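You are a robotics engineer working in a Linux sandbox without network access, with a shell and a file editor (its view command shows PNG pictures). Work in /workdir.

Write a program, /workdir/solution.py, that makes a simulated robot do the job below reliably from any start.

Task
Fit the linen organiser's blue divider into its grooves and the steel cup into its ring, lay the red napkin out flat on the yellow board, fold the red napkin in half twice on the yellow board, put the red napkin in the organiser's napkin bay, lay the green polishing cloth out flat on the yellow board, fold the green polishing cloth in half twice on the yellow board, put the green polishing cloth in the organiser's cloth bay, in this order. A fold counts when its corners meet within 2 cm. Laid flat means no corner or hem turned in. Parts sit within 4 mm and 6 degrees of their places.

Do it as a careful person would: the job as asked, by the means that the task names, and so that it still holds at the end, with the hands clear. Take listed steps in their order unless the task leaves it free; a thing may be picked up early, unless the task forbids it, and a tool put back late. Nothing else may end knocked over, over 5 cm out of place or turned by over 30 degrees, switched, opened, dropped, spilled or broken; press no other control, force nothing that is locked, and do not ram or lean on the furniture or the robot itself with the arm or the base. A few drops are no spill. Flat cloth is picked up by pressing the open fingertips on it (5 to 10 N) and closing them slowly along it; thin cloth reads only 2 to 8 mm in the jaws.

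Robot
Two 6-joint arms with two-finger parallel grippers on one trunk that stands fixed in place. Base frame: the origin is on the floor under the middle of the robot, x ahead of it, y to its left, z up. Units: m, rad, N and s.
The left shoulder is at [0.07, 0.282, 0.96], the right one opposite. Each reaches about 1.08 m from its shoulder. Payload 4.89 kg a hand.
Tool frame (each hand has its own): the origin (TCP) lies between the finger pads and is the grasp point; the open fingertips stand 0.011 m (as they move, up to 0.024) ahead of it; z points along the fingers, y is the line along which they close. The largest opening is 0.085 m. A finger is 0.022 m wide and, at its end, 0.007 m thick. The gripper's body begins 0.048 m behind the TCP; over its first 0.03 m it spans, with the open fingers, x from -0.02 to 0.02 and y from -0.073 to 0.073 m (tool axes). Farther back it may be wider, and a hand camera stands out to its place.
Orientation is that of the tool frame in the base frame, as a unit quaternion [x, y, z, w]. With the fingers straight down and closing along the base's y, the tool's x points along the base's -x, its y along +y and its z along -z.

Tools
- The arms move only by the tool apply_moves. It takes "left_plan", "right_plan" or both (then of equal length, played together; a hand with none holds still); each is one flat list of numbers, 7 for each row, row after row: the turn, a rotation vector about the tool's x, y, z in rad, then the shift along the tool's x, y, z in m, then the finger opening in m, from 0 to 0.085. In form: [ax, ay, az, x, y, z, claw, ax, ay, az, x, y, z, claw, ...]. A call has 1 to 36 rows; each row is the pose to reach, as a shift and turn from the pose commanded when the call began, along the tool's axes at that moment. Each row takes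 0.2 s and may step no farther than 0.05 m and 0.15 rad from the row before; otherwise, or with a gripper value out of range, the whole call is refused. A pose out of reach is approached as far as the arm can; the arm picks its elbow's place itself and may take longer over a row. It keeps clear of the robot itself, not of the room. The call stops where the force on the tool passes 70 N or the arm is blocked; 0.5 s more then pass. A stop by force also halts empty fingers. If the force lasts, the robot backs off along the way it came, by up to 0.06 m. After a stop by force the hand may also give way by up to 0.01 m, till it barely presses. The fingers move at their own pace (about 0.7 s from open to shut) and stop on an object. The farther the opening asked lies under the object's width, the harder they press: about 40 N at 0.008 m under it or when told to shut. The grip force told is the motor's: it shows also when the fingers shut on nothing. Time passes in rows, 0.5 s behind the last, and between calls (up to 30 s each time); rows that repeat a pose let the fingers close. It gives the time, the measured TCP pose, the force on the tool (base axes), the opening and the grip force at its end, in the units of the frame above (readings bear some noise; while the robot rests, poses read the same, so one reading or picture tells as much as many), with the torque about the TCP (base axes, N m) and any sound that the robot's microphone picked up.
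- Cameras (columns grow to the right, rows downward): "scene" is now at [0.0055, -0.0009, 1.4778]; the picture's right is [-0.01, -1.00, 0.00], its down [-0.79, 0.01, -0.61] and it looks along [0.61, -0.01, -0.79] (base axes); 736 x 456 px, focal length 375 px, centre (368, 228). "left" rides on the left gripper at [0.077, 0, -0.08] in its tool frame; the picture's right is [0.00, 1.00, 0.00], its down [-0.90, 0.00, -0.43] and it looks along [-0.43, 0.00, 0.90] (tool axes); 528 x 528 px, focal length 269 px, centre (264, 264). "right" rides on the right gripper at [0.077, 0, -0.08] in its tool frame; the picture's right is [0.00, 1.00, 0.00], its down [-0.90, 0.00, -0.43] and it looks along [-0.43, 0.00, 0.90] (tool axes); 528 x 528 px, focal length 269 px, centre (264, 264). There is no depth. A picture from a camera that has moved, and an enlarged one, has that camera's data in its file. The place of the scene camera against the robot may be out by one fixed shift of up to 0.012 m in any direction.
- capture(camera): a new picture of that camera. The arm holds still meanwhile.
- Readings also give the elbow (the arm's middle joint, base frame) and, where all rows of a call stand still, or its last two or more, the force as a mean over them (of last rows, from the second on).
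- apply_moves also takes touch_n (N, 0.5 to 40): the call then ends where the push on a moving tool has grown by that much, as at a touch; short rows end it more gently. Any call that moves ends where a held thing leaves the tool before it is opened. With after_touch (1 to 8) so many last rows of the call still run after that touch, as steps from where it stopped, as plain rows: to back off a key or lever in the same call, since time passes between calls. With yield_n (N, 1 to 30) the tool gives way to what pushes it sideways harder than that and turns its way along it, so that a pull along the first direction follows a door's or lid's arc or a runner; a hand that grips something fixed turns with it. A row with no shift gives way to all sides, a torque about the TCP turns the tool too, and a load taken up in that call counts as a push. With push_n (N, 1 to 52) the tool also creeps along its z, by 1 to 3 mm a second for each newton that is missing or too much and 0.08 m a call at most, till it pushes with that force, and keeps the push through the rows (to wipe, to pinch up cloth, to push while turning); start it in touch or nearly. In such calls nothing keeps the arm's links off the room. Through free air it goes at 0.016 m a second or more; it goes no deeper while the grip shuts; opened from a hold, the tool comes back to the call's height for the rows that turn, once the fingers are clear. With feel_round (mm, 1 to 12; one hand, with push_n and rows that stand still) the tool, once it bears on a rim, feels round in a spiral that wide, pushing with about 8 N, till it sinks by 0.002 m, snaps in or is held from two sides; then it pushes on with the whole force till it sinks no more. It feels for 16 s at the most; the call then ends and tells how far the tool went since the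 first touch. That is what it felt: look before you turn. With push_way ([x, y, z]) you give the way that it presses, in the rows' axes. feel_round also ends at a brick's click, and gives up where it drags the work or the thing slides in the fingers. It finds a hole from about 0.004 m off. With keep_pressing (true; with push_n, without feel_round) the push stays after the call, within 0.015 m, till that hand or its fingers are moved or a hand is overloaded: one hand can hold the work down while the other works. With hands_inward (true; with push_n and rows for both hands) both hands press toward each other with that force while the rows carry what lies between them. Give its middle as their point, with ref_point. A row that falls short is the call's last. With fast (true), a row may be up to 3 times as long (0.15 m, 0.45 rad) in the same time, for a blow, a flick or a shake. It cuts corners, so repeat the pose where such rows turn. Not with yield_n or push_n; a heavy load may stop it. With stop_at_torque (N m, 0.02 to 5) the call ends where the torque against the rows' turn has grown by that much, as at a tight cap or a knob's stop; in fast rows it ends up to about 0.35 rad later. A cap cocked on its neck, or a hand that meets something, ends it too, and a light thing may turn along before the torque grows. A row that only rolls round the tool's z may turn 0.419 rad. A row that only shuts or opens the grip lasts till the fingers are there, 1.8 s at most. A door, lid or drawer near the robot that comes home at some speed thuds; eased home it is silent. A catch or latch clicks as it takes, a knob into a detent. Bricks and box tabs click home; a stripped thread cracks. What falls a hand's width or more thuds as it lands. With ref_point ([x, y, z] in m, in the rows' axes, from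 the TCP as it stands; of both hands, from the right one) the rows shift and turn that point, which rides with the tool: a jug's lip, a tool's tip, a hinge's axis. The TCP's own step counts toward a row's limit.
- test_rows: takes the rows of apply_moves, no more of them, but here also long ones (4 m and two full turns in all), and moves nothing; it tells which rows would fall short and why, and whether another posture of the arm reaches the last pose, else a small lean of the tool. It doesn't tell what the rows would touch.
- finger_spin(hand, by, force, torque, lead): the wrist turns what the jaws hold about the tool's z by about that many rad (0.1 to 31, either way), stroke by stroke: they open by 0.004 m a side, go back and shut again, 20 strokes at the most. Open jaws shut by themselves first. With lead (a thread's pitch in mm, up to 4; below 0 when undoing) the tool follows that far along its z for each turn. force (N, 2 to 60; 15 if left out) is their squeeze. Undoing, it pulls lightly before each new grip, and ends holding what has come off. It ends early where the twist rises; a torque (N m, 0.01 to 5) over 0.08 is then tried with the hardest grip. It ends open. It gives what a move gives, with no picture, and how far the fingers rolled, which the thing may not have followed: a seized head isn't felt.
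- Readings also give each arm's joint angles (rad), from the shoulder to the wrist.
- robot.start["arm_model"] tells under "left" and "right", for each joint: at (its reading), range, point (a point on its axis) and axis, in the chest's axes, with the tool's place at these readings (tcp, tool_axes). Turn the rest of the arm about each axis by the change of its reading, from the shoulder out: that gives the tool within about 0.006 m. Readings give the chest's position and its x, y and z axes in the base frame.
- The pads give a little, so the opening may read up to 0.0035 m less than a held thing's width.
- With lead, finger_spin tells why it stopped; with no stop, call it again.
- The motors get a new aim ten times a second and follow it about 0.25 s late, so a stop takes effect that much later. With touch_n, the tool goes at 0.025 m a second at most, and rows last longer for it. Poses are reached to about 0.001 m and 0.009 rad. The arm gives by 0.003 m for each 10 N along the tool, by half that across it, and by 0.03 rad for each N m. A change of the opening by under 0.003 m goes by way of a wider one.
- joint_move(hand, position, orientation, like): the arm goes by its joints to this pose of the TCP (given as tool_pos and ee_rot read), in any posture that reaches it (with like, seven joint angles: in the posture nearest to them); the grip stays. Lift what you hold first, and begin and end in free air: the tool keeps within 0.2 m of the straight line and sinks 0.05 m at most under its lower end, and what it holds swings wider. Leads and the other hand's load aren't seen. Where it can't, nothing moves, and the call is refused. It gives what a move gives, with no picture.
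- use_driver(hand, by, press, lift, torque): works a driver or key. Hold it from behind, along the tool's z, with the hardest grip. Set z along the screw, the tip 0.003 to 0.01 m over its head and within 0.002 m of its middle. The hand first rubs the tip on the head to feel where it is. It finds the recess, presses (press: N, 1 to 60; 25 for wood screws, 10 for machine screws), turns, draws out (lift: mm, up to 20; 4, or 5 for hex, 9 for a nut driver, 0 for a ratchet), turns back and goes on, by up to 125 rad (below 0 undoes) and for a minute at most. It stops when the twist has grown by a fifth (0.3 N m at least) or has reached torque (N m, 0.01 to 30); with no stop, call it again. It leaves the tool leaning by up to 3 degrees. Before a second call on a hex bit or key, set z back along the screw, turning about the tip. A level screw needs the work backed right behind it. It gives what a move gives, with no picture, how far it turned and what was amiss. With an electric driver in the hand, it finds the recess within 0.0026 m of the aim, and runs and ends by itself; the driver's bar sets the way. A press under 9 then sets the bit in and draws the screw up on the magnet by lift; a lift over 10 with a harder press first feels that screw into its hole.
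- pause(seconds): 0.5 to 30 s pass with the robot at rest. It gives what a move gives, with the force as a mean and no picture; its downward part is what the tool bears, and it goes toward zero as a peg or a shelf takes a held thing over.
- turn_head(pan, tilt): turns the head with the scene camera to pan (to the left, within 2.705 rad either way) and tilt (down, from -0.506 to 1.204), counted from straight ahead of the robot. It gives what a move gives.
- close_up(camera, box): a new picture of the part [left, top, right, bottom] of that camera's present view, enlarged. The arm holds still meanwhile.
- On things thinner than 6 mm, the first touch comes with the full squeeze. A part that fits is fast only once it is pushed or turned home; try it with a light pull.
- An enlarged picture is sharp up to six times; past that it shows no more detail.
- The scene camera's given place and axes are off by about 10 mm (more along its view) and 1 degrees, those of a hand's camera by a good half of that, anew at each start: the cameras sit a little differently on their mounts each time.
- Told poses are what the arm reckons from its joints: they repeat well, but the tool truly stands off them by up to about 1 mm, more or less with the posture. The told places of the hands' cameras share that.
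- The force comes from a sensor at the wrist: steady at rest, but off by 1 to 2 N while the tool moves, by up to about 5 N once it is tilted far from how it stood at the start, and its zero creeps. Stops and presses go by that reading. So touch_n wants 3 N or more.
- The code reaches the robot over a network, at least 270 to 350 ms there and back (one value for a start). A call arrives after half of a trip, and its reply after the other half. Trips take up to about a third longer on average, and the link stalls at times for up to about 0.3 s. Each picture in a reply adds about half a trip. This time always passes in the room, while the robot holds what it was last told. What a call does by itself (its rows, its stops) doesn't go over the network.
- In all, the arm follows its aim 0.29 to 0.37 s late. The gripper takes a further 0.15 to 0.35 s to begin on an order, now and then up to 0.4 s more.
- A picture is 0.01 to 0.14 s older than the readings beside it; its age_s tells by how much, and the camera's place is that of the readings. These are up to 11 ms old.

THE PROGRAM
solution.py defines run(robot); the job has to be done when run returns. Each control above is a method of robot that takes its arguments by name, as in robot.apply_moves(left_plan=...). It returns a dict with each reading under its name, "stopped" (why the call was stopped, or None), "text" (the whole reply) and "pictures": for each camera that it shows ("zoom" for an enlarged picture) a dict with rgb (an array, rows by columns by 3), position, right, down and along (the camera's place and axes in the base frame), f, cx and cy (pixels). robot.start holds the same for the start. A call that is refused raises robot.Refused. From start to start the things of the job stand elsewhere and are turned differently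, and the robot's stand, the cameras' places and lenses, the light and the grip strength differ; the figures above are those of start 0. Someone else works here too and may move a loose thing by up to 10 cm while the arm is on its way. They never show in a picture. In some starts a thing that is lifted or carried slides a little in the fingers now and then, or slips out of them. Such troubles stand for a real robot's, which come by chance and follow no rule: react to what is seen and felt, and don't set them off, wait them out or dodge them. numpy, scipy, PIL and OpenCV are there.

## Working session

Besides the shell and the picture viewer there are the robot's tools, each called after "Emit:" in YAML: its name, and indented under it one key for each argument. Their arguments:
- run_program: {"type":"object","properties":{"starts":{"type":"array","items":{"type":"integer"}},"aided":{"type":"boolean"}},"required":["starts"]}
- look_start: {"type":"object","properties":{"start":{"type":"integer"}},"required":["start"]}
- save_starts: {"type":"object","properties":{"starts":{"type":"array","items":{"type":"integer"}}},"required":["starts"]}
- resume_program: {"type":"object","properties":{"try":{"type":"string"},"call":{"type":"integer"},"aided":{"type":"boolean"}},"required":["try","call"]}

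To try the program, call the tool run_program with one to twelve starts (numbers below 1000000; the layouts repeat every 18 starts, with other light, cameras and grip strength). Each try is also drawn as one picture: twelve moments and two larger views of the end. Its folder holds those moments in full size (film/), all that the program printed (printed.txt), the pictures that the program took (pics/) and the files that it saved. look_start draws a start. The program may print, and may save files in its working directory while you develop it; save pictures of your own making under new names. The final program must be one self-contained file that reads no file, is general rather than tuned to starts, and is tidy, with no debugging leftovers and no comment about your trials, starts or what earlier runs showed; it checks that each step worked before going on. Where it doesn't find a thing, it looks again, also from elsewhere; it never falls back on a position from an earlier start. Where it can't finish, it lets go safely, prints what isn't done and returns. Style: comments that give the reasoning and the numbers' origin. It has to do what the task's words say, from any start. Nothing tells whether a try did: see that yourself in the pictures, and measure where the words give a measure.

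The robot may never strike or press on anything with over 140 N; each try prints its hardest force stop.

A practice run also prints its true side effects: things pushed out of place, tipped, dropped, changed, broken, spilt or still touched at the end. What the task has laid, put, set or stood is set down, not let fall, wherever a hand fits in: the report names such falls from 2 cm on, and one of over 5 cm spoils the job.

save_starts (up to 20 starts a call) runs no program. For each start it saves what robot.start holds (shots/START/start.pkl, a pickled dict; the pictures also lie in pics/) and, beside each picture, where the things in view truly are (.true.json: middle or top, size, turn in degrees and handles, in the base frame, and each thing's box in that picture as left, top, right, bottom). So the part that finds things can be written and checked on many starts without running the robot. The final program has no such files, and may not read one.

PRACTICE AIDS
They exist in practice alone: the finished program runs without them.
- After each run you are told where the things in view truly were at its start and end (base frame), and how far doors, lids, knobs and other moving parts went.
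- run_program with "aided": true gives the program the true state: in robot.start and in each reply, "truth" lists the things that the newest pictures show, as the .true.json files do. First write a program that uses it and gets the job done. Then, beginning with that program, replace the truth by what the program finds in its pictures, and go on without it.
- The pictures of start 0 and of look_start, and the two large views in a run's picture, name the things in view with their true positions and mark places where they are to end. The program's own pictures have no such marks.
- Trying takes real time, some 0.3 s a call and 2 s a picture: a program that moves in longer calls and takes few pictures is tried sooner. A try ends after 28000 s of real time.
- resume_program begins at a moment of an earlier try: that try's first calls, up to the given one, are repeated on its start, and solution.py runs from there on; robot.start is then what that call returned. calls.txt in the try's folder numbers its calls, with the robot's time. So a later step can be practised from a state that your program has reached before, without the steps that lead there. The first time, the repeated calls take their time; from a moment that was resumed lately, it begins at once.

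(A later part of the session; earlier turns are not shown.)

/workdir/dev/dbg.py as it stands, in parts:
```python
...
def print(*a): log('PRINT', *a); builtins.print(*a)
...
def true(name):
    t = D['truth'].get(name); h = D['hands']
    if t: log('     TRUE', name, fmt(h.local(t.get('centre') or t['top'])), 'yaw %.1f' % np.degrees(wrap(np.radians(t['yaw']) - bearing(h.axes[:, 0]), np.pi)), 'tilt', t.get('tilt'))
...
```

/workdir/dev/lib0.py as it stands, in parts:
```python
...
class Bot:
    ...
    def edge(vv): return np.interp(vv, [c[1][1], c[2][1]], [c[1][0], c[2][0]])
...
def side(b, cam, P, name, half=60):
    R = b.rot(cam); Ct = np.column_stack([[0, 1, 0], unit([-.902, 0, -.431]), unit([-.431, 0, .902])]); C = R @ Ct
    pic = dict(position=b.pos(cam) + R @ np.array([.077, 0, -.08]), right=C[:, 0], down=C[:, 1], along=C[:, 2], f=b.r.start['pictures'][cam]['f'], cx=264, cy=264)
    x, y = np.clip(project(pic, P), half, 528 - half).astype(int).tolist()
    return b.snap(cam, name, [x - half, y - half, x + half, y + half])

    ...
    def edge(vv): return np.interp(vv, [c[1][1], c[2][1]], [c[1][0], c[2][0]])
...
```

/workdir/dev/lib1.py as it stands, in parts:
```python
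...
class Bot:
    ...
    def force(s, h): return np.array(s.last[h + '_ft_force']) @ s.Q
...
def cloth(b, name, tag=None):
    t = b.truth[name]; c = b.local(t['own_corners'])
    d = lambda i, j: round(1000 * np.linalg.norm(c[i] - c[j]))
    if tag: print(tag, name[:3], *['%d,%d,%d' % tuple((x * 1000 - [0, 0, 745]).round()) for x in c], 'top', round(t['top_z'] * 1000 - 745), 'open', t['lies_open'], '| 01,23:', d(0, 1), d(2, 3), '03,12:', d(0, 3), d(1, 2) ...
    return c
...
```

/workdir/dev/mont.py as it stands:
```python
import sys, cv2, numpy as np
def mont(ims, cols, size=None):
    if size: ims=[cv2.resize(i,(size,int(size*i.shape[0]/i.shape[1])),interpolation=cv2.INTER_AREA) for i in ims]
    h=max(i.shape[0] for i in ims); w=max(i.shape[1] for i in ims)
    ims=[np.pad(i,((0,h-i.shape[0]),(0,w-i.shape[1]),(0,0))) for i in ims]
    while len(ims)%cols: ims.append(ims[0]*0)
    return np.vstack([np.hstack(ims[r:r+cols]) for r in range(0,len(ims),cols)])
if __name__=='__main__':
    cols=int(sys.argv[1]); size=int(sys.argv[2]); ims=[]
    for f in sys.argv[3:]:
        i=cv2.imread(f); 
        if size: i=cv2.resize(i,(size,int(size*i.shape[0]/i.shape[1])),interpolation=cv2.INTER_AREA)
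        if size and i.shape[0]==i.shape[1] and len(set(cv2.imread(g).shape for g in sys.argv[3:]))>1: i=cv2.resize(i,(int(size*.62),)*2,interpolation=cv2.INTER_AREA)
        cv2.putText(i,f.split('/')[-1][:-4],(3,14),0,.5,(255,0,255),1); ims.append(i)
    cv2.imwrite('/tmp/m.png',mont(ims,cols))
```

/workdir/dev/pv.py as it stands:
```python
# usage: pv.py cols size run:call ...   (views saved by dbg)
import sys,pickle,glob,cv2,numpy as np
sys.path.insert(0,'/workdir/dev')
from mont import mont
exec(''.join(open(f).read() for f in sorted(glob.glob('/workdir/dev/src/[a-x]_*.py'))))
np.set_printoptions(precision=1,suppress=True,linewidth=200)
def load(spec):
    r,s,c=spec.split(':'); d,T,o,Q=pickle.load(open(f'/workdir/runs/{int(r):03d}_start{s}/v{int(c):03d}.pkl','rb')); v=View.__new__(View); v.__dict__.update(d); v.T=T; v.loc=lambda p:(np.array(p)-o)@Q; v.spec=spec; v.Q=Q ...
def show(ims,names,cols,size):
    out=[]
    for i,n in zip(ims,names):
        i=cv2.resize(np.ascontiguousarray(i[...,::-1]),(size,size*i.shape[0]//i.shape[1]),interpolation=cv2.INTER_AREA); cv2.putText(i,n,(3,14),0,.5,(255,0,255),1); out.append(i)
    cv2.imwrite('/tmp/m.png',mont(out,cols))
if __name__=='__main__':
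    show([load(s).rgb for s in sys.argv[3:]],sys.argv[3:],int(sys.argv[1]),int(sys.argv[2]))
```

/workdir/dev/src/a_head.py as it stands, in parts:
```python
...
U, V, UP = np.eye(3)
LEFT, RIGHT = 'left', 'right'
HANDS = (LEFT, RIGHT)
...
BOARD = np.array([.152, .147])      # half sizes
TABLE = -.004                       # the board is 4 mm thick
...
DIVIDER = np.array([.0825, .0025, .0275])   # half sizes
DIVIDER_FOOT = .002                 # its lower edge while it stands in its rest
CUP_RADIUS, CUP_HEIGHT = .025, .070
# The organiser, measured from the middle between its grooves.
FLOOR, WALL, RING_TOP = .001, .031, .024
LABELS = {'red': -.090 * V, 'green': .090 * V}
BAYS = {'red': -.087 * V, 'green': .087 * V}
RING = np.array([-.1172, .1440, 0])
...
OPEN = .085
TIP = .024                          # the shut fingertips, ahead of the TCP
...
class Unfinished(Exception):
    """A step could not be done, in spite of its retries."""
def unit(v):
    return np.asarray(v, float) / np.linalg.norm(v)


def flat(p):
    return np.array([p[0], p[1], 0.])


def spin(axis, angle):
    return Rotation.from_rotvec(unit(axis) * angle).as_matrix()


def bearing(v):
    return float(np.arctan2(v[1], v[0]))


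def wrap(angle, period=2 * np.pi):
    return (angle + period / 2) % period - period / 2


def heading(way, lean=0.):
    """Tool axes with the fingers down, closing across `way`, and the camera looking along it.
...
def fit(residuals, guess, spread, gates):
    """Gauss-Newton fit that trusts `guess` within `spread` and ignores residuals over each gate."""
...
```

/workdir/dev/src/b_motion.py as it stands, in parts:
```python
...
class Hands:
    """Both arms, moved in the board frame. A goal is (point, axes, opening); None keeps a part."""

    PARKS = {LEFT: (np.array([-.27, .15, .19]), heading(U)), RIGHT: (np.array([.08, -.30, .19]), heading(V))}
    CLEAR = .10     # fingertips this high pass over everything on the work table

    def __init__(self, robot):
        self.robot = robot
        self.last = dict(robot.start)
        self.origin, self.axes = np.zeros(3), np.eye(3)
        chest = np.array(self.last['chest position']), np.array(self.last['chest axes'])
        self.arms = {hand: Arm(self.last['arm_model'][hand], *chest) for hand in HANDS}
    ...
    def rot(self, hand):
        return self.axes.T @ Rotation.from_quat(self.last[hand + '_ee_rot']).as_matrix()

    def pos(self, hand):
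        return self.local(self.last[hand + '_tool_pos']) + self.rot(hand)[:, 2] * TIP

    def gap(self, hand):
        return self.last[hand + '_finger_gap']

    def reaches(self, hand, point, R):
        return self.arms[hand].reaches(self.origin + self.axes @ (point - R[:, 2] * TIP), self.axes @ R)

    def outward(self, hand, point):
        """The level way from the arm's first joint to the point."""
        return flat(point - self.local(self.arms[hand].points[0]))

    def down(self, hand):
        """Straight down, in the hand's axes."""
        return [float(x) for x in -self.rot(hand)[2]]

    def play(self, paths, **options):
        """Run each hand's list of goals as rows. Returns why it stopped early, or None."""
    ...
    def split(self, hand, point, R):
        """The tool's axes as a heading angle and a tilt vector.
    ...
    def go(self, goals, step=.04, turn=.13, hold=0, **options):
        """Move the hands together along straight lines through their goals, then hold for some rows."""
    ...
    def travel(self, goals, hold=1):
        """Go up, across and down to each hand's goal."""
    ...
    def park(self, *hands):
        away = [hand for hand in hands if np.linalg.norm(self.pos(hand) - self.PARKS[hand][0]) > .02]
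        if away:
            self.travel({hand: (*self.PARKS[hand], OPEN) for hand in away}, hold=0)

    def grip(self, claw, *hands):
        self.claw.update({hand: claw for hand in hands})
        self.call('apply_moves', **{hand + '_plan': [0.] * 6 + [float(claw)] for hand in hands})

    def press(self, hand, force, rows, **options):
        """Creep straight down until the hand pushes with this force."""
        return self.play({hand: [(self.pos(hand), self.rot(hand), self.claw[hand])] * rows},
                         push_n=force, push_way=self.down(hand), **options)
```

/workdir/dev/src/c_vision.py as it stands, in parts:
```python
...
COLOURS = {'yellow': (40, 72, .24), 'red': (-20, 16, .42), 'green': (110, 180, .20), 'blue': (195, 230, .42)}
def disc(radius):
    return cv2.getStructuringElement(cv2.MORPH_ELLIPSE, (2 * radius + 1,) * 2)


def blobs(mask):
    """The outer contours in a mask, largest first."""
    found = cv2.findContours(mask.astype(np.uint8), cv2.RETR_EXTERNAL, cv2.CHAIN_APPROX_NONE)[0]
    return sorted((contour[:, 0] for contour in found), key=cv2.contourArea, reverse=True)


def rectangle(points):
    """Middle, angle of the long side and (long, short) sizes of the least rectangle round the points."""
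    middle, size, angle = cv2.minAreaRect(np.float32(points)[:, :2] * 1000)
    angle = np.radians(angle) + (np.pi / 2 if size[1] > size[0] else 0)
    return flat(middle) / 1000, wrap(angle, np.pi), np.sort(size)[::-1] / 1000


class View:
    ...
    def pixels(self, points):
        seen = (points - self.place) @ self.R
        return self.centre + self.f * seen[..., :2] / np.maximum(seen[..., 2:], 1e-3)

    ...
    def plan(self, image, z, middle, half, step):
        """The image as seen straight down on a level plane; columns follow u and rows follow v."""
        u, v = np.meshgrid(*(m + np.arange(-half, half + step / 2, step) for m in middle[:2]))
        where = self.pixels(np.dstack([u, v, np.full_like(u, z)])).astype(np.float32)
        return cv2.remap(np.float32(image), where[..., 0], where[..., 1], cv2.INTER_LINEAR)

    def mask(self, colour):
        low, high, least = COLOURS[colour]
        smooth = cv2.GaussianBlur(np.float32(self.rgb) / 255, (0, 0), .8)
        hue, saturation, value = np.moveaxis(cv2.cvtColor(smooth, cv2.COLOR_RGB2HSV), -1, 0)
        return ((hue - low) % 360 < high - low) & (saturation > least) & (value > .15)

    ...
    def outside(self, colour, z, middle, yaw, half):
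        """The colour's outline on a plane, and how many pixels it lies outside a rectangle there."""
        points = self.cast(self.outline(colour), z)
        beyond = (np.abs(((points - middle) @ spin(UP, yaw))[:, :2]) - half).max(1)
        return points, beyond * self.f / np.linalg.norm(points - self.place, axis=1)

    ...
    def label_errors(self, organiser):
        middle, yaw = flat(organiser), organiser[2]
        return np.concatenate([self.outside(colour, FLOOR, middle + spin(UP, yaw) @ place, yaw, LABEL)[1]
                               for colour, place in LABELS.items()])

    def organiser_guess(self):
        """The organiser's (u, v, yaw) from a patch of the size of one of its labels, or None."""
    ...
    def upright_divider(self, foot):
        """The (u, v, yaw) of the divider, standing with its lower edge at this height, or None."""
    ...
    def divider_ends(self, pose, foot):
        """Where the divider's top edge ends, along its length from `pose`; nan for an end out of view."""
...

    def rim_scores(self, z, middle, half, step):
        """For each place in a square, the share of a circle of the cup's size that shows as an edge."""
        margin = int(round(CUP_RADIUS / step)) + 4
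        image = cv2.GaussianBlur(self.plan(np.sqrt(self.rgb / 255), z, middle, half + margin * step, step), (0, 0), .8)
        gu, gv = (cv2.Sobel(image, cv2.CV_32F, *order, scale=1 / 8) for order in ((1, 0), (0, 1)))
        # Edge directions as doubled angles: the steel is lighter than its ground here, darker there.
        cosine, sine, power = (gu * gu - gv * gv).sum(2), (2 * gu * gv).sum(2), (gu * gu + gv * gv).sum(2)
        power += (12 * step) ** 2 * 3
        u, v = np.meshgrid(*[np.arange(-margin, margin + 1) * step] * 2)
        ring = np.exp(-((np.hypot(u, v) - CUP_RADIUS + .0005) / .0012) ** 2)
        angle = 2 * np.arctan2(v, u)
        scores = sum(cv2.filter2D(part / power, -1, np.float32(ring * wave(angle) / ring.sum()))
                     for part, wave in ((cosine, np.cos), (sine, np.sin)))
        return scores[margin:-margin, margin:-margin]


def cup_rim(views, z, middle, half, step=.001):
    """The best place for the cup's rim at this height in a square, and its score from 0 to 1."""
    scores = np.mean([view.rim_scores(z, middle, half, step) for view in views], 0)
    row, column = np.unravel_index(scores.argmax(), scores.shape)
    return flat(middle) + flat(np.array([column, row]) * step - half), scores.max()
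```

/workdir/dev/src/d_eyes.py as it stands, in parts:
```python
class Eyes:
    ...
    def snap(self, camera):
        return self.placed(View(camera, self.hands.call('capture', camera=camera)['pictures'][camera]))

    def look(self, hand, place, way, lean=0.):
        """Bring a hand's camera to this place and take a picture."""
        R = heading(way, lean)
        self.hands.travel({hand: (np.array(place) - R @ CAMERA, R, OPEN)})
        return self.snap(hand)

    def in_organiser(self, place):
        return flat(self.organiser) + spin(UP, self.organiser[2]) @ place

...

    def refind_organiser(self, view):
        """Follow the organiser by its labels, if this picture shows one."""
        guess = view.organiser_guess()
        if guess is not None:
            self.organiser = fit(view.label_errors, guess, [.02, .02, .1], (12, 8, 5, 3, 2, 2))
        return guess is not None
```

View /tmp/m.png

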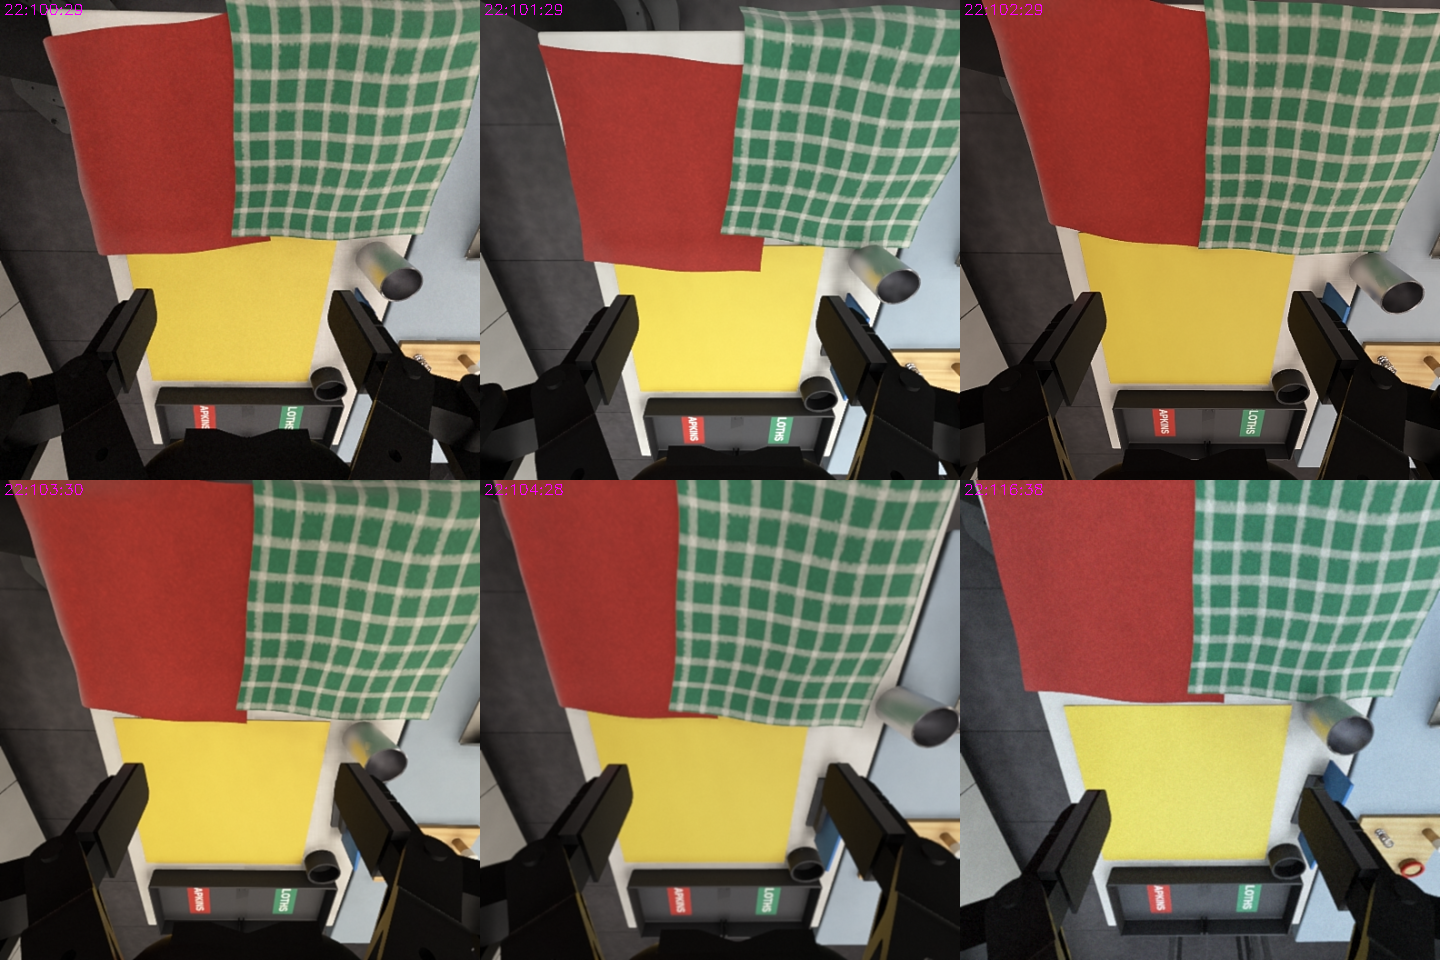

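```bash
cd /workdir/dev; python3 - <<'E'
import re
p='src/a_head.py'; s=open(p).read()
s=s.replace("CUP_RADIUS, CUP_HEIGHT = .025, .070\n","CUP_RADIUS, CUP_HEIGHT = .025, .070\nCLOTHS = {'red': .25, 'green': .26}         # both are squares\n")
open(p,'w').write(s)
p='src/b_motion.py'; s=open(p).read()
s=s.replace("np.array([-.27, .15, .19])","np.array([-.40, .10, .19])")
s=s.replace("""    def reaches(self, hand, point, R):
        return self.arms""","""    def force(self, hand):
        return np.array(self.last[hand + '_ft_force']) @ self.axes

    def reaches(self, hand, point, R):
        return self.arms""")
open(p,'w').write(s)
p='src/c_vision.py'; s=open(p).read()
s=s.replace('''    def rim_scores(self''','''    def cloth(self, colour, low=(-.5, -.4), high=(.17, .4)):
        """The outline of the largest piece of this cloth between two places, or None."""
        def above(mask):
            return np.uint8(self.plan(mask, .002, (0, 0), .5, .001) > .5)
        places = np.dstack(np.meshgrid(*[np.arange(-500, 501) / 1000] * 2))
        piece = above(self.mask(colour)) & ((places > low) & (places < high)).all(2)
        piece = cv2.morphologyEx(cv2.morphologyEx(piece, cv2.MORPH_OPEN, disc(1)), cv2.MORPH_CLOSE, disc(9))
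        # A white stripe, 8 mm wide, may form the hem. On the board it shows by not being yellow.
        others = np.any([self.mask(other) for other in COLOURS if other != colour], 0)
        piece |= cv2.dilate(piece, disc(9)) & ~above(others) & (np.abs(places) < BOARD - .003).all(2)
        edges = blobs(cv2.morphologyEx(piece, cv2.MORPH_OPEN, disc(1)))
        if edges and cv2.contourArea(edges[0]) > 7000:     # mm2; a label has 5300
            return np.c_[edges[0] / 1000 - .5, np.zeros(len(edges[0]))]
        return None

    def rim_scores(self''')
open(p,'w').write(s)
E
cat > src/e_parts.py <<'E'
# ---------------------------------------------------------------- the divider and the cup

class Parts:
    """Fits the two rigid parts. Each has about 1 mm of play in its place."""

    BITE = .027     # how far the fingertips reach down past a part's top; the cup allows 0.028
    HOVER = .055    # the fingertips' height over the grasp, for the last look

    def __init__(self, hands, eyes):
        self.hands, self.eyes = hands, eyes

    def take(self, hand, point, R, least, most):
        """Come down on a part and close on it. False if it is not there with the right width."""
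        hands, claw = self.hands, self.hands.claw[hand]
        hands.go({hand: (point + UP * (self.BITE + .012), R, None)}, hold=1)
        hands.go({hand: (point, R, None)}, step=.005, hold=1, touch_n=6)
        if np.linalg.norm(hands.pos(hand) - point) < .003:
            hands.grip(0, hand)
            if least < hands.gap(hand) < most:
                return True
            hands.grip(claw, hand)
        hands.go({hand: (point + UP * self.HOVER, R, None)})
        return False

    def insert(self, hand, seat, R, depth):
        """Lower the held part into a pocket this deep, till the hand is at `seat`. True if it got there.

        The organiser is loose and the divider turns in the fingers under 2 N at one end. So the part
        goes only 2 mm in at first, and is led round on the rim till the force is gone.
        """
        hands = self.hands
        for _ in range(2):      # the second move takes out what the first one missed
            hands.go({hand: (seat + UP * (depth + .003), R, None)}, step=.01, hold=3)
        free, before = hands.force(hand)[2], UP * .005
        for offset in [np.zeros(3)] + [spin(UP, turn * np.pi / 4) @ U * radius
                                       for radius in (.0012, .0024) for turn in range(8)]:
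            if hands.go({hand: (hands.pos(hand) + offset - before, None, None)}, step=.002, hold=4):
                return False
            before = offset
            if hands.force(hand)[2] - free < .7:
                hands.go({hand: (hands.pos(hand) - UP * (depth + .002), None, None)}, step=.004, touch_n=6)
                hands.press(hand, 10, 6)
                return hands.gap(hand) > .001 and hands.pos(hand)[2] - seat[2] < .004
        return False

    def let_go(self, hand, claw):
        hands = self.hands
        hands.go({hand: (hands.pos(hand) + UP * .003, None, None)})
        hands.grip(claw, hand)
        hands.go({hand: (hands.pos(hand) + UP * self.HOVER, None, None)}, step=.02, hold=1)

    def put_back(self, hand, point, R, claw):
        """Stand a part where it was taken from, to take it anew."""
        hands = self.hands
        hands.go({hand: [(flat(hands.pos(hand)) + UP * (point[2] + .045), None, None), (point + UP * .045, R, None),
                         (point + UP * .025, R, None)]}, step=.025, hold=2)
        hands.go({hand: (point - UP * .004, R, None)}, step=.004, touch_n=8)
        self.let_go(hand, claw)

    # The divider is held by its faces, with the camera on the side away from the robot: there the
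    # camera rises as the hand leans out to reach the grooves.

    def divider_grasp(self, pose, offset, lean):
        turn = spin(UP, pose[2])
        height = DIVIDER_FOOT + 2 * DIVIDER[2] - self.BITE
        return flat(pose) + turn @ U * offset + UP * height, turn @ heading(-U, -lean)

    def divider_hold(self, pose):
        """The hand, and the most central and upright hold, that reaches both the divider and its grooves."""
        for lean, offset in ((0, 0), (.2, -.01), (.35, -.02), (.5, -.03), (.65, -.05), (.8, -.05)):
            for hand in (RIGHT, LEFT):
                holds = [self.divider_grasp(place, offset, lean) for place in (pose, self.eyes.organiser)]
                if all(self.hands.reaches(hand, point + UP * rise, R) for point, R in holds for rise in (0, self.HOVER)):
                    return hand, offset, lean
        raise Unfinished('no hand reaches both the divider and its grooves')

    def find_divider(self):
        for hand, place, way in ((LEFT, (-.05, .14, .26), U), (RIGHT, (.15, -.05, .30), V), (LEFT, (-.2, .05, .33), U)):
            self.hands.park(*set(HANDS) - {hand})
            pose = self.eyes.look(hand, place, way).upright_divider(DIVIDER_FOOT)
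            if pose is not None:
                return pose
        raise Unfinished('the divider was not found standing')

    def fit_divider(self):
        hands, eyes = self.hands, self.eyes
        pose = None
        for _ in range(8):
            pose = self.find_divider() if pose is None else pose
            hand, offset, lean = self.divider_hold(pose)
            hands.park(*set(HANDS) - {hand})
            point, R = self.divider_grasp(pose, offset, lean)
            hands.travel({hand: (point + UP * self.HOVER, R, .06)})
            view = eyes.snap(hand)
            aim, pose = pose, view.upright_divider(DIVIDER_FOOT)
            if pose is None or np.linalg.norm((pose - aim)[:2]) > .01:
                continue
            ends = view.divider_ends(pose, DIVIDER_FOOT)
            if abs(ends[1] - ends[0] - 2 * DIVIDER[0]) < .005:
                pose[:2] += (spin(UP, pose[2]) @ U * ends.mean())[:2]
            point, R = self.divider_grasp(pose, offset, lean)
            if not self.take(hand, point, R, .001, .008):
                continue
            point, R = hands.pos(hand), hands.rot(hand)
            offset = (point - flat(pose)) @ spin(UP, pose[2]) @ U
            seat, turned = self.divider_grasp(eyes.organiser, offset, lean)
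            seat[2] = point[2] + FLOOR - DIVIDER_FOOT
            eyes.snap(hand)
            hands.go({hand: [(point + UP * .038, None, None), (seat + UP * .039, turned, None)]}, step=.025, hold=2)
            if hands.gap(hand) < .001:
                hands.grip(.06, hand)
                pose = None
                continue
            eyes.snap(hand)
            if self.insert(hand, seat, turned, WALL - FLOOR):
                self.let_go(hand, .04)
                return eyes.snap(hand).upright_divider(FLOOR)
            self.put_back(hand, point, R, .06)
            eyes.find_organiser()

    # The cup is held across, with the hand leaning straight away from its arm's base if need be.

    def cup_grasp(self, hand, place, foot, lean):
        return flat(place) + UP * (foot + CUP_HEIGHT - self.BITE), heading(self.hands.outward(hand, place), lean)

    def cup_hold(self, place):
        for lean in (0, .15, .3, .45, .6):
            for hand in HANDS:
                holds = [self.cup_grasp(hand, at, TABLE, lean) for at in (place, self.eyes.in_organiser(RING))]
                if all(self.hands.reaches(hand, point + UP * rise, R) for point, R in holds for rise in (0, self.HOVER)):
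                    return hand, lean
        raise Unfinished('no hand reaches both the cup and its ring')

    def find_cup(self):
        """Only the cup's rim is a circle of its size in the same place from two sides."""
        self.hands.park(RIGHT)
        for middle, half in (((-.11, .19), .14), ((-.1, .05), .25)):
            views = [self.eyes.look(LEFT, (middle[0] - .06, middle[1] + side, .16 + half), U) for side in (-.07, .01)]
            place, score = cup_rim(views, TABLE + CUP_HEIGHT, middle, half)
            if score > .45:
                return place
        raise Unfinished('the cup was not found standing')

    def fit_cup(self):
        hands, eyes = self.hands, self.eyes
        eyes.find_organiser()
        place = None
        for _ in range(8):
            place = self.find_cup() if place is None else place
            hand, lean = self.cup_hold(place)
            hands.park(*set(HANDS) - {hand})
            point, R = self.cup_grasp(hand, place, TABLE, lean)
            hands.travel({hand: (point + UP * self.HOVER, R, OPEN)})
            place, score = cup_rim([eyes.snap(hand)], TABLE + CUP_HEIGHT, place, .012, .0004)
            if score < .45:
                place = None
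                continue
            point, R = self.cup_grasp(hand, place, TABLE, lean)
            if not self.take(hand, point, R, .044, .054):
                continue
            seat, turned = self.cup_grasp(hand, eyes.in_organiser(RING), FLOOR, lean)
            hands.go({hand: [(point + UP * .036, None, None), (seat + UP * .031, turned, None)]}, step=.025, hold=1)
            if hands.gap(hand) < .04:
                hands.grip(OPEN, hand)
                place = None
                continue
            if self.insert(hand, seat, turned, RING_TOP - FLOOR):
                self.let_go(hand, OPEN)
                return cup_rim([eyes.snap(hand)], FLOOR + CUP_HEIGHT, seat, .012, .0004)
            self.put_back(hand, point, R, OPEN)
            eyes.find_organiser()


E
python3 - <<'E'
p='/workdir/dev/src/d_eyes.py'; s=open(p).read()
i=s.index("    def refind_organiser")
s=s[:i]+'''    def find_organiser(self):
        """The organiser is loose, so look anew where its labels are. A cloth may cover one of them."""
        self.hands.park(LEFT)
        for stations in ((((.17, -.10, .27), V), ((.12, .02, .20), U), ((.26, -.07, .20), V)), (((.12, -.05, .36), U),)):
            views = [self.look(RIGHT, *station) for station in stations]
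            guesses = [guess for guess in (view.organiser_guess() for view in views) if guess is not None]
            if guesses:
                self.organiser = fit(lambda x: np.concatenate([view.label_errors(x) for view in views]),
                                     np.median(guesses, 0), [.02, .02, .1], (12, 8, 5, 3, 2, 2))
                return
        raise Unfinished('the organiser was not found')


'''
open(p,'w').write(s)
E
cat > src/f_cloths.py <<'E'
# ---------------------------------------------------------------- the cloths

def corners_of(outline):
    """The outline's corners, by their (u, v) sides: (-, -), (+, -), (+, +), (-, +)."""
    turn = spin(UP, wrap(rectangle(outline)[1], np.pi / 2))
    return np.array([outline[(outline @ turn @ way).argmax()] for way in (-U - V, U - V, U + V, V - U)])


def short(claw):
    """How far the fingertips stand behind their shut place at this opening."""
    return TIP - np.interp(claw, (0, .02, .04, .06, OPEN), (TIP, .0237, .0222, .0185, .011))


def standing(point, R, claw):
    """The pose that stands the lowest edges of the fingertips on a point."""
    return point + R[:, 2] * short(claw) + UP * .009 * abs(R[2, 0])


class Cloths:
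    """Lays out, folds and stows the cloths. A spot is a hand's (point on the cloth, axes)."""

    PINCH, HOLD = 7, 5      # N: to gather the cloth up, and to slide or spread it

    def __init__(self, hands, eyes):
        self.hands, self.eyes = hands, eyes

    def find(self, colour):
        """The cloth's outline, from a picture that shows all of its +u half."""
        self.hands.park(LEFT)
        for hand, place, way in ((RIGHT, (-.03, -.10, .34), V), (LEFT, (-.30, .05, .33), U)):
            self.hands.park(*set(HANDS) - {hand})
            outline = self.eyes.look(hand, place, way).cloth(colour)
            if outline is not None:
                return outline
        raise Unfinished(f'the {colour} cloth was not found')

    def alight(self, spots, claw):
        """Bring the open fingertips to 3 mm over their spots. Two hands come in from the outside."""
        middle = np.mean([point for point, _ in spots.values()], 0)
        self.hands.park(*set(HANDS) - set(spots))
        poses = {hand: (standing(point, R, claw), R) for hand, (point, R) in spots.items()}
        self.hands.travel({hand: (point + UP * .08 + np.clip(spots[hand][0] - middle, -.04, .04) * 1.5, R, claw)
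                           for hand, (point, R) in poses.items()}, hold=0)
        self.hands.go({hand: [(point + UP * height, R, claw) for height in (.035, .02, .01, .003)]
                       for hand, (point, R) in poses.items()}, hold=1)

    def pushing(self, hands):
        """Straight down for one hand; two hands each push along their own fingers."""
        return {'push_way': self.hands.down(*hands)} if len(hands) == 1 else {}

    def sweep(self, pressing, first, last, force):
        """Press the fingertips on the cloth and move them along it, 4 mm a row."""
        claws = np.r_[[first] * 3, np.linspace(first, last, int(abs(last - first) / .004) + 1), [last] * 3]
        paths = {}
        for hand in pressing:
            point, R = self.hands.pos(hand), self.hands.rot(hand)
            # The fingers are a row late. A row without any shift would wait for them, hence the 0.4 mm.
            paths[hand] = [(point + R[:, 2] * (short(late) - short(first)) + R[:, 0] * .0004 * (row % 2), R, claw)
                           for row, (late, claw) in enumerate(zip(np.r_[first, claws], claws))]
        self.hands.play(paths, push_n=force, **self.pushing(pressing))

    def pinch(self, spots, claw):
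        """Gather up a ridge at each spot. True if each hand holds one; else they are smoothed out again."""
        hands = self.hands
        self.alight(spots, claw)
        self.sweep(spots, claw, 0, self.PINCH)
        hands.grip(0, *spots)
        if all(hands.gap(hand) > .0008 for hand in spots):
            return True
        self.sweep(spots, 0, claw, self.HOLD)
        self.rise(*spots)
        return False

    def unpinch(self, hand, point, claw):
        """Set a ridge down and spread it flat under the opening fingers."""
        hands = self.hands
        hands.go({hand: (standing(point, hands.rot(hand), 0) + UP * .003, None, None)}, step=.01)
        self.sweep([hand], 0, claw, self.HOLD)

    def rise(self, *raised):
        self.hands.go({hand: (self.hands.pos(hand) + UP * .05, None, None) for hand in raised}, step=.025)

    def slide(self, hand, stops, angle):
        """Keep pressing, and draw the cloth through these places while turning it by an angle."""
        hands = self.hands
        start, R = hands.pos(hand), hands.rot(hand)
        stops = np.array([flat(start), *stops])
        way = np.r_[0, np.cumsum(np.linalg.norm(np.diff(stops, axis=0), axis=1))]
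        parts = np.r_[[0] * 3, np.linspace(0, 1, int(max(way[-1] / .012, abs(angle) / .05)) + 2), 1]
        hands.play({hand: [(np.array([*(np.interp(part * way[-1], way, stops[:, i]) for i in (0, 1)), start[2]]),
                            spin(UP, angle * part) @ R, hands.claw[hand]) for part in parts]}, push_n=self.HOLD)
        self.rise(hand)

    def lay_out(self, colour):
        """Draw the cloth to the middle of the board by its leading hem. Returns its corners.

        Sliding keeps it flat, and the side that trails is pulled straight.
        """
        hands, size, claw = self.hands, CLOTHS[colour], .07
        for _ in range(7):
            outline = self.find(colour)
            corners = corners_of(outline)
            hem = corners[2] - corners[1]
            if outline[:, 0].min() > -.2:
                middle, along = corners.mean(0), unit(hem + corners[3] - corners[0])
                if np.abs(middle).max() < .008 and np.all(np.abs(corners[:, :2]) < BOARD - .004):
                    return corners
            else:
                # One end of the hem may hang over the table's edge, and the other lie under the green cloth.
                along = unit(hem)
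                missing = min(size - np.linalg.norm(hem), .024)
                middle = corners[1] + along * (size - missing) / 2 - np.cross(along, UP) * size / 2
            angle = np.pi / 2 - bearing(along)
            turn = spin(UP, angle)
            if middle[1] > .03 and middle[0] < -.1:
                # First sideways, to pass the divider's rest. Both fingers stay behind the board's edge.
                point = middle - along * (size / 2 - .02)
                point[0] = min(point[0], -BOARD[0] - .06)
                self.alight({LEFT: (point + UP * TABLE, turn.T @ heading(-V))}, claw)
                self.slide(LEFT, [turn @ (point - middle) + U * middle[0]], angle)
            elif middle[0] < -.1:
                point = middle + np.cross(along, UP) * size / 2
                near = outline[np.abs(outline[:, 1] - point[1]) < claw / 2 + .007]
                front = min(side[:, 0].max() for side in np.array_split(near[near[:, 1].argsort()], 4)[::3])
                if front < -BOARD[0] + .014:
                    # The hem would jam against the board's edge: lift it over.
                    point[0] = min(front - .012, -BOARD[0] - .018)
                    if not self.pinch({RIGHT: (point + UP * TABLE, heading(U))}, claw):
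                        continue
                    start = hands.pos(RIGHT)
                    hands.go({RIGHT: [(start + UP * .02, None, None), (start + UP * .02 + U * .06, None, None)]}, step=.01)
                    self.unpinch(RIGHT, point + U * .06, claw)
                else:
                    point[:2] = max(front - .014, -BOARD[0] + .012), max(point[1], -BOARD[1] + .019 + claw / 2)
                    self.alight({RIGHT: (point, heading(U))}, claw)
                self.slide(RIGHT, [flat(hands.pos(RIGHT)) + U * .12, turn @ (point - middle)], angle)
            else:
                way = max((U, -U, V, -V), key=lambda way: -way @ middle)
                point = middle + turn.T @ way * (size / 2 - .025)
                hand = LEFT if way @ (V - U) > 0 else RIGHT
                self.alight({hand: (point, turn.T @ heading(U if way[0] else V))}, claw)
                self.slide(hand, [turn @ (point - middle)], angle)
        raise Unfinished(f'the {colour} cloth would not lie flat on the board')

    def fold(self, spots, claw, half, trail):
        """Lift the cloth by its middle line and lay it down with both halves trailing toward `trail`."""
        hands = self.hands
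        if not self.pinch(spots, claw):
            return False
        ridge, roll = claw / 2, .6
        hang, starts = half - ridge, {hand: (hands.pos(hand), hands.rot(hand)) for hand in spots}
        end = -hang + .02

        def through(stops, step, hold=0):
            return hands.go({hand: [(point + trail * x + UP * z, spin(np.cross(-UP, trail), roll * part) @ R, None)
                                    for x, z, part in stops] for hand, (point, R) in starts.items()}, step=step, hold=hold)
        through([(0, hang + .02, 0), (end + hang + .05, hang + .02, 0)], .015, 2)
        through([(end + hang + .04, hang - .004, 0), (end + hang + .01, hang - .012, .3),
                 (end + hang * .55, hang * .5, .7), (end, .015, 1)], .012)
        hands.grip(.03, *spots)
        through([(end - ridge - .02, .024, 1), (end - ridge - .04, .07, 1)], .01)
        return True

    def fold_once(self, colour, corners):
        ends = (corners[0] + corners[3]) / 2, (corners[1] + corners[2]) / 2
        line = unit(ends[1] - ends[0])
        spots = {LEFT: (ends[0] + line * .015, heading(line)), RIGHT: (ends[1] - line * .015, heading(-line))}
        self.fold(spots, .05, CLOTHS[colour] / 2, np.cross(UP, line))
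        return corners_of(self.find(colour))

    def fold_again(self, colour, corners):
        ends = (corners[0] + corners[1]) / 2, (corners[2] + corners[3]) / 2
        line = np.cross(UP, unit(corners[1] + corners[2] - corners[0] - corners[3]))
        spots = {LEFT: (ends[1] - line * .016 + UP * .001, heading(-line, .22)),
                 RIGHT: (ends[1] - line * .1 + UP * .001, heading(line, .22))}
        self.fold(spots, OPEN, CLOTHS[colour] / 2, np.cross(line, UP))
        return corners_of(self.find(colour))

    def stow(self, colour, corners):
        hands, eyes = self.hands, self.eyes
        bay = eyes.in_organiser(BAYS[colour]) + UP * (FLOOR + .004)
        middle, way = corners.mean(0) + UP * .004, unit(corners[0] + corners[1] - corners[2] - corners[3])
        for lean in (0, -.15, -.3, -.45, -.6):
            R = spin(UP, eyes.organiser[2]) @ heading(-V, lean)
            if hands.reaches(RIGHT, standing(bay, R, OPEN), R):
                break
        self.pinch({RIGHT: (middle, heading(way, lean))}, OPEN)
        hands.go({RIGHT: (hands.pos(RIGHT) + UP * .13, None, None)}, step=.015)
        hands.go({RIGHT: (bay + UP * .13, R, None)}, step=.025, hold=3)
        self.unpinch(RIGHT, bay, OPEN)
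        self.rise(RIGHT)
        return eyes.look(RIGHT, bay + UP * .27 - V * .12, V).cloth(colour, bay[:2] - .1, bay[:2] + .1)


E
cat > tv3.py <<'E'
import sys; sys.argv=['x']
from pv import *
ims=[];names=[]
for spec in '22:100:29 22:101:29 22:102:29 22:103:30 22:104:28 22:116:38'.split():
    v=load(spec); im=v.rgb.copy()
    for col,n in (('red','red napkin'),('green','green polishing cloth')):
        o=v.cloth(col); c=corners_of(o); t=v.loc(v.T[n]['own_corners'])
        print(spec,col,(c[1:3,:2]*1000).ravel(),'true',(t[1:3]*1000).ravel())
        cv2.polylines(im,[np.int32(v.pixels(o))],True,(255,255,255) if col=='red' else (255,0,255))
    ims.append(im);names.append(spec)
show(ims,names,3,400)
E
python3 tv3.py
```

```text
22:100:29 red [-134. -168. -160.   58.] true [-128.  -186.2  -12.3 -158.9   62.1    2.7]
22:100:29 green [-175.   11. -177.  247.] true [-164.     7.7    1.7 -168.7  270.8   -3.3]
22:101:29 red [-127. -168. -109.   77.] true [-127.  -178.5   -5.2 -114.6   73.4    0.8]
22:101:29 green [-180.   25. -155.  266.] true [-171.9   16.1   -2.2 -151.8  275.9   -3.2]
22:102:29 red [-180. -173. -152.   17.] true [-186.8 -192.2  -44.9 -148.1   29.3    4.1]
22:102:29 green [-157.   21. -139.  257.] true [-147.6   18.6    5.1 -137.3  280.9   -2.9]
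22:103:30 red [-177. -183. -157.   26.] true [-167.8 -205.3  -34.2 -144.    29.1    1.8]
22:103:30 green [-185.   19. -171.  259.] true [-162.6   13.8   -2.2 -148.3  276.7   -3.2]
22:104:28 red [-178. -183. -164.   14.] true [-175.3 -205.7  -45.7 -156.    14.8    3.3]
22:104:28 green [-185.  -40. -158.  204.] true [-167.3  -49.5    2.3 -137.7  211.9   -2.7]
22:116:38 red [-197. -199. -184.   49.] true [-202.6 -201.3   -4.9 -184.9   50.3   -2.9]
22:116:38 green [-205.    7. -189.  247.] true [-198.5    3.    -1.9 -191.3  265.3   -2.9]
```

View /tmp/m.png

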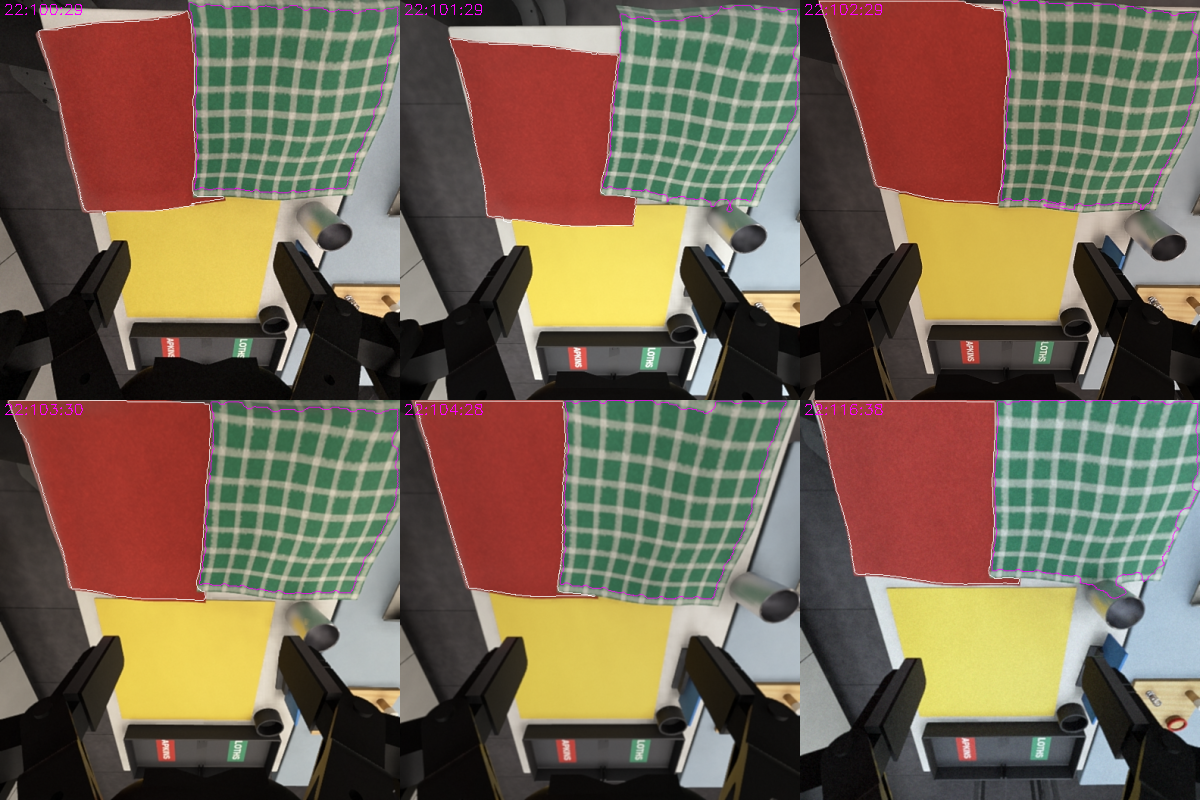

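```bash
cd /workdir/dev; python3 - <<'E'
import sys; sys.argv=['x']
from pv import *
ims=[];names=[]
for spec in '22:100:29 22:103:30 22:104:28 22:116:38'.split():
    v=load(spec); t=v.loc(v.T['green polishing cloth']['own_corners'])
    P=v.plan(v.rgb,0,(-.2,.15),.16,.0008)
    ims.append(np.uint8(P)); names.append(spec)
    u0=t[2][0]; 
    line=np.c_[np.arange(-.03,.016,.003)+u0,np.full(16,t[2][1]-.022),np.zeros(16)]
    px=np.int32(v.pixels(line).round()); sm=cv2.GaussianBlur(np.float32(v.rgb)/255,(0,0),.8); h=cv2.cvtColor(sm,cv2.COLOR_RGB2HSV)[px[:,1],px[:,0]]
    print(spec); print(np.int32(h[:,0])); print(np.int32(h[:,1]*100)); print(np.int32(h[:,2]*100))
show(ims,names,4,400)
E
```

```text
22:100:29
[114 137 141 141 141 138 140 134  88  75  95 103  35  31  33  28]
[16 34 37 37 37 37 37 30 14 12 14 14  9  9  9  9]
[58 48 49 50 50 50 51 52 68 73 67 58 49 56 67 74]
22:103:30
[137 138 135 118  81  87 116 149 180 182 186 189 190 188 191 190]
[37 37 34 20 14 15 14  7  3  3  3  3  4  4  4  4]
[52 53 53 60 72 70 59 69 71 71 72 72 72 71 70 71]
22:104:28
[146 146 145 138 117  96 104  71  36  36  37  38  37  36  35  37]
[43 43 41 29 13 10 11  6  6  6  6  6  6  6  6  6]
[46 47 47 51 62 67 60 75 84 84 84 84 84 84 84 84]
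22:116:38
[157 157 157 157 155 157 157 157 157 156 158 160 193 193 188 199]
[32 43 46 45 45 45 44 32 19 12 20 27  9  7  6 11]
[60 55 55 57 58 56 56 59 71 78 71 51 43 51 58 36]
```

View /tmp/m.png

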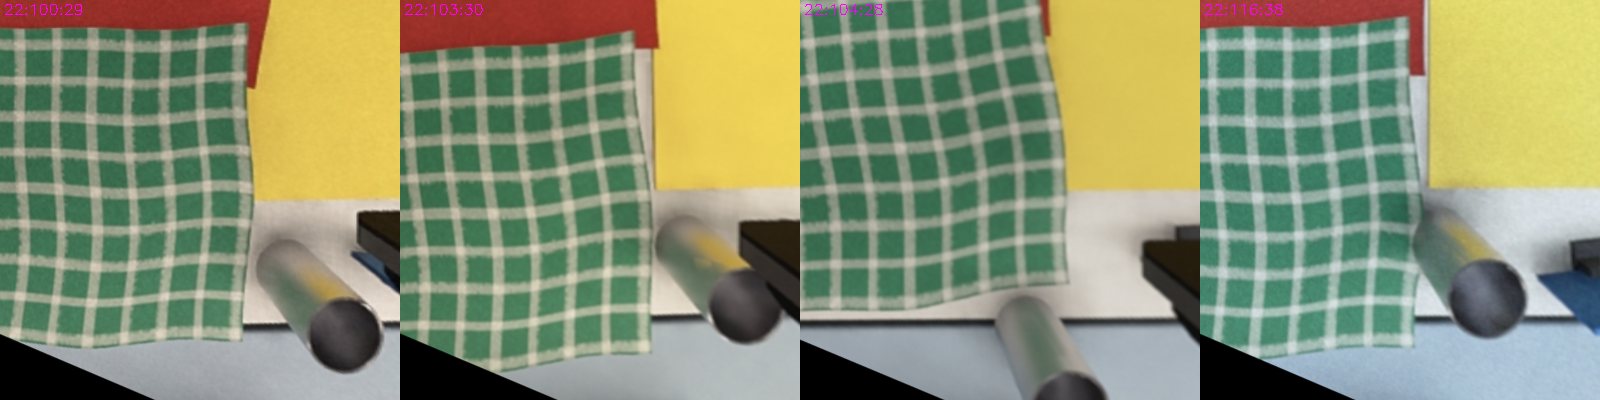

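```bash
cd /workdir/dev; python3 - <<'E'
p='src/c_vision.py'; s=open(p).read()
a=s.index("        # A white stripe, 8 mm"); b=s.index("        edges = blobs(cv2.morphologyEx(piece")
s=s[:a]+'''        # The green cloth has a pale border, 10 mm wide. On the board, a hem ends where the yellow begins.
        piece = cv2.dilate(piece, np.ones((21, 21) if colour == 'green' else (1, 1)))
        piece |= cv2.dilate(piece, disc(5)) & (np.abs(places) < BOARD - .003).all(2)
        piece &= ~above(np.any([self.mask(other) for other in COLOURS if other != colour], 0))
'''+s[b:]
open(p,'w').write(s)
E
python3 tv3.py | grep green
python3 - <<'E'
import json,numpy as np,glob
np.set_printoptions(precision=0,suppress=True,linewidth=200)
for s in range(18):
    T={}
    for f in glob.glob(f'/workdir/shots/{s}/**/*.true.json',recursive=True):
        j=json.load(open(f)); j=j if isinstance(j,list) else j.get('things',j)
        for t in j: T[t['name']]=t
    b=T['yellow board']; o=np.array(b['top']); a=np.radians(b['yaw']); Q=np.array([[np.cos(a),-np.sin(a),0],[np.sin(a),np.cos(a),0],[0,0,1]])
    L=lambda p:((np.array(p)-o)@Q*1000)[...,:2]
    r=L(T['red napkin']['own_corners']); g=L(T['green polishing cloth']['own_corners']); c=T['straw cup']; c=L(c.get('centre') or c['top'])
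    e=g[2]-g[1]; e/=np.linalg.norm(e); d=(c-g[2])@np.array([e[1],-e[0]])
    print(s,'red',r[1],r[2],'green',g[1],g[2],'cup',c,'cup-hem %.0f'%(d-25),'along %.0f'%((c-g[2])@e))
E
```

```text
22:100:29 green [-166.    9. -167.  257.] true [-164.     7.7    1.7 -168.7  270.8   -3.3]
22:101:29 green [-170.   22. -135.  277.] true [-171.9   16.1   -2.2 -151.8  275.9   -3.2]
22:102:29 green [-147.   10. -129.  267.] true [-147.6   18.6    5.1 -137.3  280.9   -2.9]
22:103:30 green [-175.   15. -161.  269.] true [-162.6   13.8   -2.2 -148.3  276.7   -3.2]
22:104:28 green [-175.  -45. -148.  214.] true [-167.3  -49.5    2.3 -137.7  211.9   -2.7]
22:116:38 green [-195.    3. -179.  257.] true [-198.5    3.    -1.9 -191.3  265.3   -2.9]
0 red [-186. -200.] [-126.   17.] green [-160.    4.] [-166.  267.] cup [-136.  205.] cup-hem 4 along -62
1 red [-117. -193.] [-124.   37.] green [-147.   21.] [-163.  284.] cup [-125.  193.] cup-hem 8 along -93
2 red [-156. -199.] [-134.   27.] green [-182.  -21.] [-138.  237.] cup [-115.  199.] cup-hem 4 along -34
3 red [-111. -183.] [-150.   66.] green [-170.   25.] [-171.  287.] cup [-145.  192.] cup-hem 1 along -96
4 red [-123. -184.] [-121.   69.] green [-188.   -6.] [-146.  254.] cup [-129.  194.] cup-hem 2 along -57
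5 red [-164. -194.] [-132.   21.] green [-149.    6.] [-171.  267.] cup [-98. 247.] cup-hem 47 along -26
6 red [-131. -197.] [-144.   43.] green [-168.   13.] [-161.  276.] cup [-117.  197.] cup-hem 20 along -79
7 red [-187. -204.] [-136.   23.] green [-176.   -1.] [-139.  260.] cup [-120.  194.] cup-hem 4 along -62
8 red [-171. -192.] [-154.   59.] green [-168.   12.] [-161.  274.] cup [-144.  187.] cup-hem -5 along -87
9 red [-165. -201.] [-149.   43.] green [-156.   13.] [-174.  274.] cup [-151.  209.] cup-hem -6 along -67
10 red [-115. -192.] [-146.   56.] green [-151.    1.] [-157.  264.] cup [-120.  205.] cup-hem 10 along -60
11 red [-127. -191.] [-112.   61.] green [-170.    4.] [-146.  264.] cup [-131.  209.] cup-hem -5 along -54
12 red [-169. -199.] [-134.   23.] green [-133.   13.] [-127.  275.] cup [-102.  255.] cup-hem 0 along -20
13 red [-168. -201.] [-148.   34.] green [-167.   18.] [-157.  281.] cup [-129.  194.] cup-hem 7 along -87
14 red [-160. -195.] [-143.   25.] green [-153.  -39.] [-127.  223.] cup [-161.  256.] cup-hem -63 along 30
15 red [-165. -197.] [-168.   34.] green [-170.  -17.] [-158.  245.] cup [-137.  198.] cup-hem -2 along -46
16 red [-164. -199.] [-164.   49.] green [-146.   -1.] [-153.  262.] cup [-132.  192.] cup-hem -6 along -70
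17 red [-173. -200.] [-163.   42.] green [-134.   16.] [-165.  276.] cup [-117.  202.] cup-hem 14 along -80
```

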